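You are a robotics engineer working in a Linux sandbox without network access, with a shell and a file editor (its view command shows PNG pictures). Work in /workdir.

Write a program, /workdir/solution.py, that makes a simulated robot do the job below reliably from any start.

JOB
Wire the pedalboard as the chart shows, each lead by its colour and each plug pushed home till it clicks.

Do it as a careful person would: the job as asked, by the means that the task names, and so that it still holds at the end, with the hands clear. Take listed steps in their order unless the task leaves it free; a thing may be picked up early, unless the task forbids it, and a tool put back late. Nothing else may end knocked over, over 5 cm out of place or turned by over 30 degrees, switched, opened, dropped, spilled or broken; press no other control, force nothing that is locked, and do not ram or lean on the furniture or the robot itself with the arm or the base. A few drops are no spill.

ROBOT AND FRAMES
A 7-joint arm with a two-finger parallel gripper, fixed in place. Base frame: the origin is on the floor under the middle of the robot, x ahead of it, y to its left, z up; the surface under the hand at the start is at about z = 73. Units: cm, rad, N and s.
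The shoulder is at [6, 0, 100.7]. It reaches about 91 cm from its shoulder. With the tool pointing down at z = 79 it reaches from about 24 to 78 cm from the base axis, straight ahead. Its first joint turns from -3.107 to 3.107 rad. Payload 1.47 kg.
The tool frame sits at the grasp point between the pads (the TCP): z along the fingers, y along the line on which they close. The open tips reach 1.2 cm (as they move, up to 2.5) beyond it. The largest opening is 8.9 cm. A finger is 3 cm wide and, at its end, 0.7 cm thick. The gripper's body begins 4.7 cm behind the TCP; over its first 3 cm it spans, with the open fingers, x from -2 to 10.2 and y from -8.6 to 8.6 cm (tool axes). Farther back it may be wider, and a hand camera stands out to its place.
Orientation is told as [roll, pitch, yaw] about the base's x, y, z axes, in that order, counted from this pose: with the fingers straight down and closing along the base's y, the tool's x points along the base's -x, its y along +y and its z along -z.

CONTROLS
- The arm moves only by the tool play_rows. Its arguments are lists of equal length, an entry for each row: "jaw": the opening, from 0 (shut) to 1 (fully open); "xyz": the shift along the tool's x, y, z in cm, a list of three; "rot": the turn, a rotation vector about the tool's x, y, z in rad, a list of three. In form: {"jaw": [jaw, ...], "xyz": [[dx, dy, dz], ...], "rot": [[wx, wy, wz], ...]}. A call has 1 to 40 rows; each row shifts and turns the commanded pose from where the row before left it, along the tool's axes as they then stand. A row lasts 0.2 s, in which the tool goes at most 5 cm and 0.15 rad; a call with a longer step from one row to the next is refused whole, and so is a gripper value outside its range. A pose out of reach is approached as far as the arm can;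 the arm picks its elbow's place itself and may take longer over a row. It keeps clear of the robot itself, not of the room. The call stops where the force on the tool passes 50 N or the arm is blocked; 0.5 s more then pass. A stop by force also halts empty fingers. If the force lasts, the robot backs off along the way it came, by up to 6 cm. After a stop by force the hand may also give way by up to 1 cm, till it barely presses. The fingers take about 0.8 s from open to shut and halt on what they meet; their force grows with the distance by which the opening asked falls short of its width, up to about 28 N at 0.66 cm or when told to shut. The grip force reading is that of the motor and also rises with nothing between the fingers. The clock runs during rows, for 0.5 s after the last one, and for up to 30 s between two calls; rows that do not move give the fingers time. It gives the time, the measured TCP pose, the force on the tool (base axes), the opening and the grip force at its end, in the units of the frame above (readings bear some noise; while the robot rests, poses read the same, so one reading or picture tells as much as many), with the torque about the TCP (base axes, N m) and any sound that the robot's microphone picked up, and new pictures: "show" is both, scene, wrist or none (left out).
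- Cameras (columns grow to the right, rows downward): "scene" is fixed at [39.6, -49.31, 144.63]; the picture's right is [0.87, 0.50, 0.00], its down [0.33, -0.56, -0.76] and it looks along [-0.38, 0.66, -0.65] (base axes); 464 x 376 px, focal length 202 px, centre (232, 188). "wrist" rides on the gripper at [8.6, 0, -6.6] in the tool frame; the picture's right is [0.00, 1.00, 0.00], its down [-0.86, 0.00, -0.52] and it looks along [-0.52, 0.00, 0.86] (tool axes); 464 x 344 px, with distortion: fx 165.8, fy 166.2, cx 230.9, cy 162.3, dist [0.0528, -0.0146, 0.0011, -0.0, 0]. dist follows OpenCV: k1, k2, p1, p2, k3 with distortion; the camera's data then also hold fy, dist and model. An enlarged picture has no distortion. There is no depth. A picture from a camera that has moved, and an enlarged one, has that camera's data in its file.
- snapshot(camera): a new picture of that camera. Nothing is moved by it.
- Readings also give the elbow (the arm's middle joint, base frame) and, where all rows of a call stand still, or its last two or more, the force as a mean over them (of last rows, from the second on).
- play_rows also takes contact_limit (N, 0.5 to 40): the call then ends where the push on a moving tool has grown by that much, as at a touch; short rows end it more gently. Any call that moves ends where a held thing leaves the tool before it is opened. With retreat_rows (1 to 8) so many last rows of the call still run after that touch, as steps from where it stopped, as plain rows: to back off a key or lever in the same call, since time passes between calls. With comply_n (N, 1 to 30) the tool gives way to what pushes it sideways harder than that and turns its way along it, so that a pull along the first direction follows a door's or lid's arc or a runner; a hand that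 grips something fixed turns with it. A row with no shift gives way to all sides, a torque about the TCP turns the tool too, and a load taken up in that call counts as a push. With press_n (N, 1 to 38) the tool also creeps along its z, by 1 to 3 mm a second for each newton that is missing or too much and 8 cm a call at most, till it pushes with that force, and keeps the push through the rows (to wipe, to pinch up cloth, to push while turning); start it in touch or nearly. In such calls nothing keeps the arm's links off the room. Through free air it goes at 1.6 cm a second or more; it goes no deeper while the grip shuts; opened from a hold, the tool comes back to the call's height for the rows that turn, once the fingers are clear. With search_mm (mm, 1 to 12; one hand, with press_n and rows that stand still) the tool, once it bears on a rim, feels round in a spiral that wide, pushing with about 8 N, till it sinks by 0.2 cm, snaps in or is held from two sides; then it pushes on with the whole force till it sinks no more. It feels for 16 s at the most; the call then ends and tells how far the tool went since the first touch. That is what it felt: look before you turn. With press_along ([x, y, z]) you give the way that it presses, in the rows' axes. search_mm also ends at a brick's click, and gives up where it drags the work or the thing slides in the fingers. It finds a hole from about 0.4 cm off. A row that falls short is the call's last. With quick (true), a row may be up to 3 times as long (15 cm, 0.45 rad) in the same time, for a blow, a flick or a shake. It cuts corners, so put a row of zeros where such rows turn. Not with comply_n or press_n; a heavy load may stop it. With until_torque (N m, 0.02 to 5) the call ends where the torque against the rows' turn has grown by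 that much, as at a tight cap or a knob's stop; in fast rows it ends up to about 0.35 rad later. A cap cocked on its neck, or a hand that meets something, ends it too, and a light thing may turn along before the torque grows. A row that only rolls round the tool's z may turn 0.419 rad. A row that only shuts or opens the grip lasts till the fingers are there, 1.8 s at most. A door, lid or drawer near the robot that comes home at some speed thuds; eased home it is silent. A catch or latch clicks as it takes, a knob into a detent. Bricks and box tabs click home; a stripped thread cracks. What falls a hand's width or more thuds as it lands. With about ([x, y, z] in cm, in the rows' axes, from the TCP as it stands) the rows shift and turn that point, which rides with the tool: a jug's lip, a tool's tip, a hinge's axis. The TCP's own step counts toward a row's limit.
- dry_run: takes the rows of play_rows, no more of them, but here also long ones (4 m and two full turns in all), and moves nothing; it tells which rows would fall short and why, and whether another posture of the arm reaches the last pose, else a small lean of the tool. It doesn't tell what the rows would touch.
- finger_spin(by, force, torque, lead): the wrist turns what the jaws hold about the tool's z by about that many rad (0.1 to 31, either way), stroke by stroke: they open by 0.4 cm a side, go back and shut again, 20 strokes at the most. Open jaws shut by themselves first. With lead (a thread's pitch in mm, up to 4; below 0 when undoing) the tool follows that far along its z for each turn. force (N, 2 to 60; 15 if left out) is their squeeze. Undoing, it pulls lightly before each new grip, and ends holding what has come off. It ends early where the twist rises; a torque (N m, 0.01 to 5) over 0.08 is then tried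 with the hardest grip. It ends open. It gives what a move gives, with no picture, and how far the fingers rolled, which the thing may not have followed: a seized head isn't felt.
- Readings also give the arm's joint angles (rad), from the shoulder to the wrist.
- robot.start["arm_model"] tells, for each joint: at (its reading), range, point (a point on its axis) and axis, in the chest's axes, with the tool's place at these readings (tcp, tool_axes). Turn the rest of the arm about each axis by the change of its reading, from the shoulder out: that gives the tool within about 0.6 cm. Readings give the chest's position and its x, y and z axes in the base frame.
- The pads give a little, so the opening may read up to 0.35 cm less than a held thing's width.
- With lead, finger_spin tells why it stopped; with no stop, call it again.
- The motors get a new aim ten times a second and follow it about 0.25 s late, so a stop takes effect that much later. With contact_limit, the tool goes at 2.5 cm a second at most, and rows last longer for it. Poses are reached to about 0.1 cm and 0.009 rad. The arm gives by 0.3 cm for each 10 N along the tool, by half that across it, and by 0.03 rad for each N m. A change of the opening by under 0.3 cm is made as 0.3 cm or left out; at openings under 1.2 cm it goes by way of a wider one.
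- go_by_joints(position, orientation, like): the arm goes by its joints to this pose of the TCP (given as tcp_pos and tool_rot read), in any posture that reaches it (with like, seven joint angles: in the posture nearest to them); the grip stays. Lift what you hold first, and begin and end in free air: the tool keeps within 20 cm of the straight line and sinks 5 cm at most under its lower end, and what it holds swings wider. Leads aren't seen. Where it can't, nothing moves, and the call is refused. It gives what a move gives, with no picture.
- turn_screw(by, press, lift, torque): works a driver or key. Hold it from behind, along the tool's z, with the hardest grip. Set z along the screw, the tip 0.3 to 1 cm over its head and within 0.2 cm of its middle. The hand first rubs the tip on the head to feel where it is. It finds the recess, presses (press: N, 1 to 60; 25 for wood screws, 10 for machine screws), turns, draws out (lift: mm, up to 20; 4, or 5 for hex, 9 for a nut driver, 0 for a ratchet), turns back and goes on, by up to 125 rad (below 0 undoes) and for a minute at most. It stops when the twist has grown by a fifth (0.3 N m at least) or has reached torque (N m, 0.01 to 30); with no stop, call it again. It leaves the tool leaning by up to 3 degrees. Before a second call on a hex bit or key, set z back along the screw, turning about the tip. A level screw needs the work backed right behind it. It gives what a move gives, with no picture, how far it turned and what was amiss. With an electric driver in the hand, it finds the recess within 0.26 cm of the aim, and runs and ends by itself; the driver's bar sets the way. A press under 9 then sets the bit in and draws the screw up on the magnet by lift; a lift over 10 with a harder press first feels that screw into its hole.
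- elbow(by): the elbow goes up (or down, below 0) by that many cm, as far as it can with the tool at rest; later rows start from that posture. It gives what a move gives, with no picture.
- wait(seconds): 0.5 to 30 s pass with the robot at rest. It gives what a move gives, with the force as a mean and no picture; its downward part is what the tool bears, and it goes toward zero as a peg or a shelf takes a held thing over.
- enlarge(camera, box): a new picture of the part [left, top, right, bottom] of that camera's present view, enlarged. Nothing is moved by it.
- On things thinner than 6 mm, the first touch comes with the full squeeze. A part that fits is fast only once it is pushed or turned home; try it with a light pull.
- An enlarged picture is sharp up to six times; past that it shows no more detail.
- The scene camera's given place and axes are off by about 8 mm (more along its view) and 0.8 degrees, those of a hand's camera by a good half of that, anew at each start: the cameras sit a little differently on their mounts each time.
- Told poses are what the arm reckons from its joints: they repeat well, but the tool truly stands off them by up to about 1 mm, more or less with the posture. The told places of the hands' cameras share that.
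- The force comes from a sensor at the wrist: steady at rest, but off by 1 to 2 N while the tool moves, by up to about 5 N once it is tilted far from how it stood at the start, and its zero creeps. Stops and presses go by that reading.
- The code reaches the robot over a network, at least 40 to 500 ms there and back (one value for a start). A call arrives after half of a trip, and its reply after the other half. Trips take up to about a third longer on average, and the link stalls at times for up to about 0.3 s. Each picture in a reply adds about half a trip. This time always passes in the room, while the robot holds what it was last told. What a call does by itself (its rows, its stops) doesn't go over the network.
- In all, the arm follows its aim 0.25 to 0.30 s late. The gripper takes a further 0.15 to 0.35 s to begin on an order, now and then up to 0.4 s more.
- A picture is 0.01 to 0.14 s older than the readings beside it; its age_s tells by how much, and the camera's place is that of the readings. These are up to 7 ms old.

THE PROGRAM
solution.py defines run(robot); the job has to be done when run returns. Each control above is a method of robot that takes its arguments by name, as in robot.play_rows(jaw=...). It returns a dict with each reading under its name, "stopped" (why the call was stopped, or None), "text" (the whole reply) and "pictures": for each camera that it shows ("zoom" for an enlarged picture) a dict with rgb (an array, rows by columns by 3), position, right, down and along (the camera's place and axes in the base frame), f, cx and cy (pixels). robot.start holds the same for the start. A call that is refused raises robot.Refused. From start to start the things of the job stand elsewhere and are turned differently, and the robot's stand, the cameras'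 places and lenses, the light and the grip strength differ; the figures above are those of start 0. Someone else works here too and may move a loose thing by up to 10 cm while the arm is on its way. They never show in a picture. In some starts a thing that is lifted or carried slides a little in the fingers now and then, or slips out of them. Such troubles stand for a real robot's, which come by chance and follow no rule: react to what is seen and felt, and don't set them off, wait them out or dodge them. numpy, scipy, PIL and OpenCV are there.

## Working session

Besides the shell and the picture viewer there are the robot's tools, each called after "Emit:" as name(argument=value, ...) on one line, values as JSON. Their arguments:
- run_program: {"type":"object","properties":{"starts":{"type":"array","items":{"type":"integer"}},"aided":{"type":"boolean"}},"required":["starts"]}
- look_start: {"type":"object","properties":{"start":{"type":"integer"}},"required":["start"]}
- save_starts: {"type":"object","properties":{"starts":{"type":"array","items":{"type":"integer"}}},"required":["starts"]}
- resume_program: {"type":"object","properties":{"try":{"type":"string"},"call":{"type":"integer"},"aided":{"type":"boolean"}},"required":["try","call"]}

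Start 0 reads:
time: 0.0
tcp_pos: [14.79, 44.29, 110.97]
tool_rot: [-0.002, 0.0, 0.0]
wrist_force: [0.0, 0.0, 0.0]
torque: [0.0, 0.0, 0.0]
opening: 8.87
grasp_force: 0.1
joint angles: [1.349, -0.08, 0.024, 1.721, 0.002, 1.503, -1.768]
elbow: [6.51, 2.8, 130.3]
chest position: [-0.02, 0.01, 100.7]
chest axes: [[1.0, 0.0, 0.0], [0.0, 1.0, 0.0], [0.0, 0.0, 1.0]]
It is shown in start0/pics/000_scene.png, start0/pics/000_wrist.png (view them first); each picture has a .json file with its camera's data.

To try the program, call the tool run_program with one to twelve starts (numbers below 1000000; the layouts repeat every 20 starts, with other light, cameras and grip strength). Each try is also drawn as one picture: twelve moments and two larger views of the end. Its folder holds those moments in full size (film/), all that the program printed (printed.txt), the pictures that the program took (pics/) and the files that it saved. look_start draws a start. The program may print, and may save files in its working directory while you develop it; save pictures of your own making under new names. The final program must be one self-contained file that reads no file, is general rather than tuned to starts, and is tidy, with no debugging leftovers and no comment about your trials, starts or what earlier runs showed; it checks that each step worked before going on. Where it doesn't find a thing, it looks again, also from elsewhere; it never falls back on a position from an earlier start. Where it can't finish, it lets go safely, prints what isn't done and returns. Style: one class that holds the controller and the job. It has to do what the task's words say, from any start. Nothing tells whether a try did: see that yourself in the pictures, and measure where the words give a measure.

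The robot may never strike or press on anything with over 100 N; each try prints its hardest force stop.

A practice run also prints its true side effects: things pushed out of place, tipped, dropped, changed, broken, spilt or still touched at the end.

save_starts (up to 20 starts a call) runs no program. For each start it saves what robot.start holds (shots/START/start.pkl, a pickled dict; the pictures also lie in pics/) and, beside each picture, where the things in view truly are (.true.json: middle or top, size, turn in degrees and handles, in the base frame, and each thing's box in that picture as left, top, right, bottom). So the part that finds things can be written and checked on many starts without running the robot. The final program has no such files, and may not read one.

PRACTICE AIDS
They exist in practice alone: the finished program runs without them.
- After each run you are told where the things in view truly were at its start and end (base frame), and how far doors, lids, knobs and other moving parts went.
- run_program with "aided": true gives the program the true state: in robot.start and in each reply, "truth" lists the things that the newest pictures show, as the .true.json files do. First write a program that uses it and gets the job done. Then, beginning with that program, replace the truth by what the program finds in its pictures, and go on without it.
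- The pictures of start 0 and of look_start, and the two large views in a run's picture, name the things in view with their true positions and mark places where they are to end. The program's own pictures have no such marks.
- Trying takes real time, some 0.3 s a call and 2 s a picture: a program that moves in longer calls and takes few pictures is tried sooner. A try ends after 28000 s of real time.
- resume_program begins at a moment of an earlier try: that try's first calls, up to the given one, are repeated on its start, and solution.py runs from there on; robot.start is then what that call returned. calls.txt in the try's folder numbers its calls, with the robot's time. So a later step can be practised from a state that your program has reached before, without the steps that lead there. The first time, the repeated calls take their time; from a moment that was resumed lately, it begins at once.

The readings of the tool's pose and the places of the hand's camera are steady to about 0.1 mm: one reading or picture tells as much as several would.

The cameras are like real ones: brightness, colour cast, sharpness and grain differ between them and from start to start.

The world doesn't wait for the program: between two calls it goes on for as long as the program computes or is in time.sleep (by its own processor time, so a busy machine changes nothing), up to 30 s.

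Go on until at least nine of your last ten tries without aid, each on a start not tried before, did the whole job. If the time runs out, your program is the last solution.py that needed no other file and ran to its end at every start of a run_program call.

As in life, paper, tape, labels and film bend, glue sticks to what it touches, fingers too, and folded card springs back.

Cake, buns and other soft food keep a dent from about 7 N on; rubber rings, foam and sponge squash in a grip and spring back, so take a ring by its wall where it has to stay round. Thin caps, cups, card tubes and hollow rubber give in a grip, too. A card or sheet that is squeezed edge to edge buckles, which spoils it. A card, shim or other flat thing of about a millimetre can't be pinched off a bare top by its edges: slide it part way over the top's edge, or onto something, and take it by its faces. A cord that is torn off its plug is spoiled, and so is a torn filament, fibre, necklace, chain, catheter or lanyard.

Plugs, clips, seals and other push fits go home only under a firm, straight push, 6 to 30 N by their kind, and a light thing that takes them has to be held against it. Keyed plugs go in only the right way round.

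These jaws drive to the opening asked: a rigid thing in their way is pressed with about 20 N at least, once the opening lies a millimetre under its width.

```bash
cd /workdir; ls -laR . | head -50; cat start0/pics/*.json; nproc; free -g; python3 -c "import numpy, scipy, cv2, PIL, sys; print(sys.version, numpy.__version__, scipy.__version__, cv2.__version__, PIL.__version__)"
```

```text
.:
total 16
drwxr-xr-x  4 agent agent 4096 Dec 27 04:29 .
drwxr-xr-x 22 root  root  4096 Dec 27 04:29 ..
drwxr-xr-x  2 agent agent 4096 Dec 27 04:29 pics
drwxr-xr-x  3 agent agent 4096 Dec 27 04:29 start0

./pics:
total 8
drwxr-xr-x 2 agent agent 4096 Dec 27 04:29 .
drwxr-xr-x 4 agent agent 4096 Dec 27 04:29 ..

./start0:
total 12
drwxr-xr-x 3 agent agent 4096 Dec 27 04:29 .
drwxr-xr-x 4 agent agent 4096 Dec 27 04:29 ..
drwxr-xr-x 2 agent agent 4096 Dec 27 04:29 pics

./start0/pics:
total 532
drwxr-xr-x 2 agent agent   4096 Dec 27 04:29 .
drwxr-xr-x 3 agent agent   4096 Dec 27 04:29 ..
-rw-r--r-- 1 agent agent    194 Jan  1  1970 000_scene.json
-rw-r--r-- 1 agent agent 281309 Jan  1  1970 000_scene.png
-rw-r--r-- 1 agent agent    270 Jan  1  1970 000_wrist.json
-rw-r--r-- 1 agent agent 241891 Jan  1  1970 000_wrist.png
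{"position": [39.6, -49.31, 144.63], "right": [0.8653, 0.5012, 0.0], "down": [0.3255, -0.5621, -0.7603], "along": [-0.381, 0.6579, -0.6496], "f": 202.1, "cx": 232.0, "cy": 188.0, "age_s": 0.053}{"position": [6.24, 44.29, 117.64], "right": [-0.0002, 1.0, -0.0019], "down": [0.8562, 0.0012, 0.5165], "along": [0.5165, -0.0016, -0.8562], "f": 165.8, "cx": 230.9, "cy": 162.3, "fy": 166.2, "dist": [0.0528, -0.0146, 0.0011, -0.0, 0], "model": "radial", "age_s": 0.053}2
               total        used        free      shared  buff/cache   available
Mem:               3           0           3           0           0           3
Swap:              0           0           0
3.13.15 (main, Aug  5 2026, 12:25:43) [GCC 15.3.0] 2.3.5 1.16.1 4.12.0 12.3.0
```

View /workdir/start0/pics/000_scene.png

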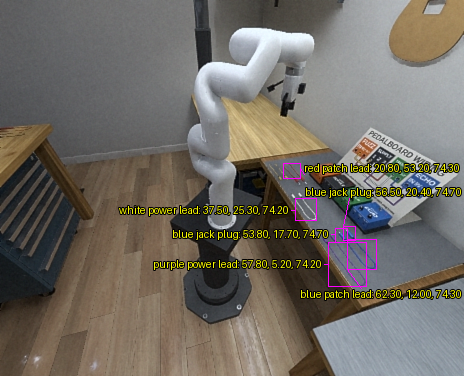

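View /workdir/start0/pics/000_wrist.png

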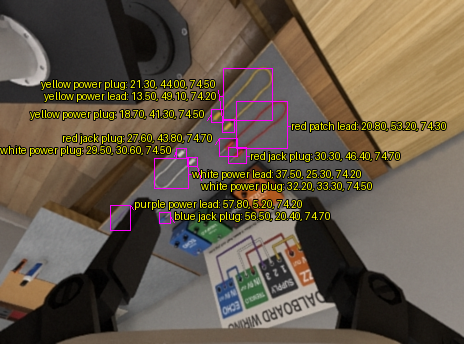

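Emit:
save_starts(starts=[0,1,2,3,4,5,6,7,8,9,10,11,12,13,14,15,16,17,18,19])

```text
shots/0: start.pkl, pics/000_scene.true.json, pics/000_wrist.true.json
shots/1: start.pkl, pics/000_scene.true.json, pics/000_wrist.true.json
shots/2: start.pkl, pics/000_scene.true.json, pics/000_wrist.true.json
shots/3: start.pkl, pics/000_scene.true.json, pics/000_wrist.true.json
shots/4: start.pkl, pics/000_scene.true.json, pics/000_wrist.true.json
shots/5: start.pkl, pics/000_scene.true.json, pics/000_wrist.true.json
shots/6: start.pkl, pics/000_scene.true.json, pics/000_wrist.true.json
shots/7: start.pkl, pics/000_scene.true.json, pics/000_wrist.true.json
shots/8: start.pkl, pics/000_scene.true.json, pics/000_wrist.true.json
shots/9: start.pkl, pics/000_scene.true.json, pics/000_wrist.true.json
shots/10: start.pkl, pics/000_scene.true.json, pics/000_wrist.true.json
shots/11: start.pkl, pics/000_scene.true.json, pics/000_wrist.true.json
shots/12: start.pkl, pics/000_scene.true.json, pics/000_wrist.true.json
shots/13: start.pkl, pics/000_scene.true.json, pics/000_wrist.true.json
shots/14: start.pkl, pics/000_scene.true.json, pics/000_wrist.true.json
shots/15: start.pkl, pics/000_scene.true.json, pics/000_wrist.true.json
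shots/16: start.pkl, pics/000_scene.true.json, pics/000_wrist.true.json
shots/17: start.pkl, pics/000_scene.true.json, pics/000_wrist.true.json
shots/18: start.pkl, pics/000_scene.true.json, pics/000_wrist.true.json
shots/19: start.pkl, pics/000_scene.true.json, pics/000_wrist.true.json
```

```bash
cd /workdir; ls -la shots/0 shots/0/pics; cat shots/0/pics/*.true.json; python3 -c "
import pickle
d=pickle.load(open('shots/0/start.pkl','rb'))
for k,v in d.items():
    if k=='pictures':
        for c,p in v.items():
            print(c,{a:(b if a!='rgb' else b.shape) for a,b in p.items()})
    else: print(k,v)
"
```

```text
shots/0:
total 996
drwxr-xr-x  3 agent agent    4096 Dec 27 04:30 .
drwxr-xr-x 22 agent agent    4096 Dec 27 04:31 ..
drwxr-xr-x  2 agent agent    4096 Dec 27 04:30 pics
-rw-r--r--  1 agent agent 1005015 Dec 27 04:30 start.pkl

shots/0/pics:
total 532
drwxr-xr-x 2 agent agent   4096 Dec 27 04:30 .
drwxr-xr-x 3 agent agent   4096 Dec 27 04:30 ..
-rw-r--r-- 1 agent agent    194 Jan  1  1970 000_scene.json
-rw-r--r-- 1 agent agent 286669 Jan  1  1970 000_scene.png
-rw-r--r-- 1 agent agent   2139 Jan  1  1970 000_scene.true.json
-rw-r--r-- 1 agent agent    270 Jan  1  1970 000_wrist.json
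-rw-r--r-- 1 agent agent 231585 Jan  1  1970 000_wrist.png
-rw-r--r-- 1 agent agent   2283 Jan  1  1970 000_wrist.true.json
{"time_s": 0.0, "things": [{"name": "red patch lead", "centre": [20.8, 53.2, 74.3], "corners": [[15.3, 57.1, 74.2], [25.1, 46.2, 74.7], [27.8, 48.9, 74.7], [17.3, 58.8, 74.2]], "top_z": 74.7, "box": [283, 163, 300, 178]}, {"name": "red jack plug", "centre": [27.6, 43.8, 74.7], "size": [1.3, 1.3, 7.0], "yaw": 125.0, "tilt": 90, "foot_top_z": [74.0, 75.3]}, {"name": "red jack plug", "centre": [30.3, 46.4, 74.7], "size": [1.3, 1.3, 7.0], "yaw": 134.0, "tilt": 90, "foot_top_z": [74.0, 75.3]}, {"name": "blue patch lead", "centre": [62.3, 12.0, 74.3], "corners": [[56.3, 15.2, 74.7], [64.7, 7.6, 74.2], [67.0, 9.7, 74.2], [59.0, 17.9, 74.7]], "top_z": 74.7, "box": [347, 239, 376, 269]}, {"name": "blue jack plug", "centre": [53.8, 17.7, 74.7], "size": [1.3, 1.3, 7.0], "yaw": 134.0, "tilt": 90, "foot_top_z": [74.0, 75.3], "box": [335, 228, 347, 242]}, {"name": "blue jack plug", "centre": [56.5, 20.4, 74.7], "size": [1.3, 1.3, 7.0], "yaw": 153.0, "tilt": 90, "foot_top_z": [74.0, 75.3], "box": [343, 226, 355, 240]}, {"name": "yellow power lead", "centre": [13.5, 49.1, 74.2], "corners": [[8.3, 51.7, 74.2], [17.2, 42.8, 74.5], [19.9, 45.5, 74.5], [10.4, 54.1, 74.2]], "top_z": 74.5}, {"name": "yellow power plug", "centre": [18.7, 41.3, 74.5], "size": [1.1, 1.1, 4.2], "yaw": 143.0, "tilt": 90, "foot_top_z": [74.0, 75.1]}, {"name": "yellow power plug", "centre": [21.3, 44.0, 74.5], "size": [1.1, 1.1, 4.2], "yaw": 139.0, "tilt": 90, "foot_top_z": [74.0, 75.1]}, {"name": "white power lead", "centre": [37.5, 25.3, 74.2], "corners": [[31.0, 29.1, 74.5], [40.6, 20.4, 74.2], [42.7, 21.8, 74.2], [33.6, 31.8, 74.5]], "top_z": 74.5, "box": [295, 198, 316, 220]}, {"name": "white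 power plug", "centre": [29.5, 30.6, 74.5], "size": [1.1, 1.1, 4.2], "yaw": 132.0, "tilt": 90, "foot_top_z": [74.0, 75.1]}, {"name": "white power plug", "centre": [32.2, 33.3, 74.5], "size": [1.1, 1.1, 4.2], "yaw": 132.0, "tilt": 90, "foot_top_z": [74.0, 75.1]}, {"name": "purple power lead", "centre": [57.8, 5.2, 74.2], "corners": [[50.1, 10.1, 74.5], [62.6, -1.1, 74.2], [64.1, 0.9, 74.2], [52.8, 12.8, 74.5]], "top_z": 74.5, "box": [328, 242, 366, 286]}]}{"time_s": 0.0, "things": [{"name": "red patch lead", "centre": [20.8, 53.2, 74.3], "corners": [[15.3, 57.1, 74.2], [25.1, 46.2, 74.7], [27.8, 48.9, 74.7], [17.3, 58.8, 74.2]], "top_z": 74.7, "box": [236, 101, 287, 148]}, {"name": "red jack plug", "centre": [27.6, 43.8, 74.7], "size": [1.3, 1.3, 7.0], "yaw": 125.0, "tilt": 90, "foot_top_z": [74.0, 75.3], "box": [219, 138, 237, 156]}, {"name": "red jack plug", "centre": [30.3, 46.4, 74.7], "size": [1.3, 1.3, 7.0], "yaw": 134.0, "tilt": 90, "foot_top_z": [74.0, 75.3], "box": [228, 147, 246, 163]}, {"name": "blue patch lead", "centre": [62.3, 12.0, 74.3], "corners": [[56.3, 15.2, 74.7], [64.7, 7.6, 74.2], [67.0, 9.7, 74.2], [59.0, 17.9, 74.7]], "top_z": 74.7}, {"name": "blue jack plug", "centre": [53.8, 17.7, 74.7], "size": [1.3, 1.3, 7.0], "yaw": 134.0, "tilt": 90, "foot_top_z": [74.0, 75.3]}, {"name": "blue jack plug", "centre": [56.5, 20.4, 74.7], "size": [1.3, 1.3, 7.0], "yaw": 153.0, "tilt": 90, "foot_top_z": [74.0, 75.3], "box": [159, 212, 170, 223]}, {"name": "yellow power lead", "centre": [13.5, 49.1, 74.2], "corners": [[8.3, 51.7, 74.2], [17.2, 42.8, 74.5], [19.9, 45.5, 74.5], [10.4, 54.1, 74.2]], "top_z": 74.5, "box": [223, 68, 272, 120]}, {"name": "yellow power plug", "centre": [18.7, 41.3, 74.5], "size": [1.1, 1.1, 4.2], "yaw": 143.0, "tilt": 90, "foot_top_z": [74.0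, 75.1], "box": [211, 109, 223, 122]}, {"name": "yellow power plug", "centre": [21.3, 44.0, 74.5], "size": [1.1, 1.1, 4.2], "yaw": 139.0, "tilt": 90, "foot_top_z": [74.0, 75.1], "box": [222, 119, 234, 132]}, {"name": "white power lead", "centre": [37.5, 25.3, 74.2], "corners": [[31.0, 29.1, 74.5], [40.6, 20.4, 74.2], [42.7, 21.8, 74.2], [33.6, 31.8, 74.5]], "top_z": 74.5, "box": [154, 158, 188, 188]}, {"name": "white power plug", "centre": [29.5, 30.6, 74.5], "size": [1.1, 1.1, 4.2], "yaw": 132.0, "tilt": 90, "foot_top_z": [74.0, 75.1], "box": [176, 148, 186, 158]}, {"name": "white power plug", "centre": [32.2, 33.3, 74.5], "size": [1.1, 1.1, 4.2], "yaw": 132.0, "tilt": 90, "foot_top_z": [74.0, 75.1], "box": [187, 157, 197, 166]}, {"name": "purple power lead", "centre": [57.8, 5.2, 74.2], "corners": [[50.1, 10.1, 74.5], [62.6, -1.1, 74.2], [64.1, 0.9, 74.2], [52.8, 12.8, 74.5]], "top_z": 74.5, "box": [110, 205, 130, 230]}]}stopped None
text time: 0.0
tcp_pos: [14.79, 44.29, 110.97]
tool_rot: [-0.002, 0.0, 0.0]
wrist_force: [0.0, 0.0, 0.0]
torque: [0.0, 0.0, 0.0]
opening: 8.87
grasp_force: 0.1
joint angles: [1.349, -0.08, 0.024, 1.721, 0.002, 1.503, -1.768]
elbow: [6.51, 2.8, 130.3]
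chest position: [-0.02, 0.01, 100.7]
chest axes: [[1.0, 0.0, 0.0], [0.0, 1.0, 0.0], [0.0, 0.0, 1.0]]
time 0.0
tcp_pos [14.79, 44.29, 110.97]
tool_rot [-0.002, 0.0, 0.0]
wrist_force [0.0, 0.0, 0.0]
torque [0.0, 0.0, 0.0]
opening 8.87
grasp_force 0.1
joint angles [1.349, -0.08, 0.024, 1.721, 0.002, 1.503, -1.768]
elbow [6.51, 2.8, 130.3]
chest position [-0.02, 0.01, 100.7]
chest axes [[1.0, 0.0, 0.0], [0.0, 1.0, 0.0], [0.0, 0.0, 1.0]]
scene {'position': array([ 39.6 , -49.31, 144.63]), 'right': array([0.8653, 0.5012, 0.    ]), 'down': array([ 0.3255, -0.5621, -0.7603]), 'along': array([-0.381 ,  0.6579, -0.6496]), 'f': 202.1, 'cx': 232.0, 'cy': 188.0, 'age_s': 0.053, 'rgb': (376, 464, 3)}
wrist {'position': array([  6.24,  44.29, 117.64]), 'right': array([-2.0e-04,  1.0e+00, -1.9e-03]), 'down': array([0.8562, 0.0012, 0.5165]), 'along': array([ 0.5165, -0.0016, -0.8562]), 'f': 165.8, 'cx': 230.9, 'cy': 162.3, 'fy': 166.2, 'dist': array([ 0.0528, -0.0146,  0.0011, -0.    ,  0.    ]), 'model': 'radial', 'age_s': 0.053, 'rgb': (344, 464, 3)}
arm_model {'at': [1.34862, -0.08081, 0.02478, 1.72159, 0.00227, 1.50203, -1.76837], 'range': [[-3.05433, 3.05433], [-2.02458, 2.05949], [-3.05433, 3.05433], [-0.05236, 3.15905], [-3.05433, 3.05433], [-1.65806, 3.10669], [-3.05433, 3.05433]], 'point': [[6.0, 0.0, 0.0], [6.0, 0.0, 0.0], [5.48, -2.3, 29.2], [6.51, 2.83, 29.63], [13.31, 36.86, 34.96], [13.31, 36.86, 34.96], [14.79, 44.3, 25.25]], 'axis': [[0.0, 0.0, 1.0], [-0.9754, 0.2204, 0.0], [-0.0178, -0.0787, 0.9967], [-0.9806, 0.1963, -0.002], [0.1959, 0.9781, -0.0701], [-0.9805, 0.1964, 0.0003], [-0.0006, -0.0013, -1.0]], 'slides': [False, False, False, False, False, False, False], 'tcp': [14.79, 44.28, 10.27], 'tool_axes': [[-1.0, 0.0001, 0.0006], [0.0001, 1.0, -0.0013], [-0.0006, -0.0013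, -1.0]]}
```

```bash
cd /workdir; mkdir -p dev; python3 -c "
import cv2, numpy as np
for cam in ['scene','wrist']:
  for g in range(2):
    ims=[cv2.imread(f'shots/{i}/pics/000_{cam}.png') for i in range(g*10,g*10+10)]
    ims+= [np.zeros_like(ims[0])]*2
    for i,im in enumerate(ims[:10]): cv2.putText(im,str(g*10+i),(5,25),0,0.9,(0,255,255),2)
    m=np.vstack([np.hstack(ims[r*4:r*4+4]) for r in range(3)])
    cv2.imwrite(f'dev/m_{cam}{g}.png',m)
"
python3 -c "
import pickle,json
for i in range(20):
    d=pickle.load(open(f'shots/{i}/start.pkl','rb'))
    print(i,d['tcp_pos'],d['tool_rot'],d['scene']['position'] if 'scene' in d else None, d['wrist']['f'], d['chest position'])
    T={}
    for c in ['scene','wrist']:
        for t in json.load(open(f'shots/{i}/pics/000_{c}.true.json'))['things']:
            T[(t['name'],tuple(t['centre']))]=t
    for k,t in T.items():
        if 'plug' in k[0]: print('    ',k,t['size'],t['yaw'])
        else: print('  ',k)
"
```

```text
Traceback (most recent call last):
  File "<string>", line 5, in <module>
    print(i,d['tcp_pos'],d['tool_rot'],d['scene']['position'] if 'scene' in d else None, d['wrist']['f'], d['chest position'])
                                                                                         ~^^^^^^^^^
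KeyError: 'wrist'
```

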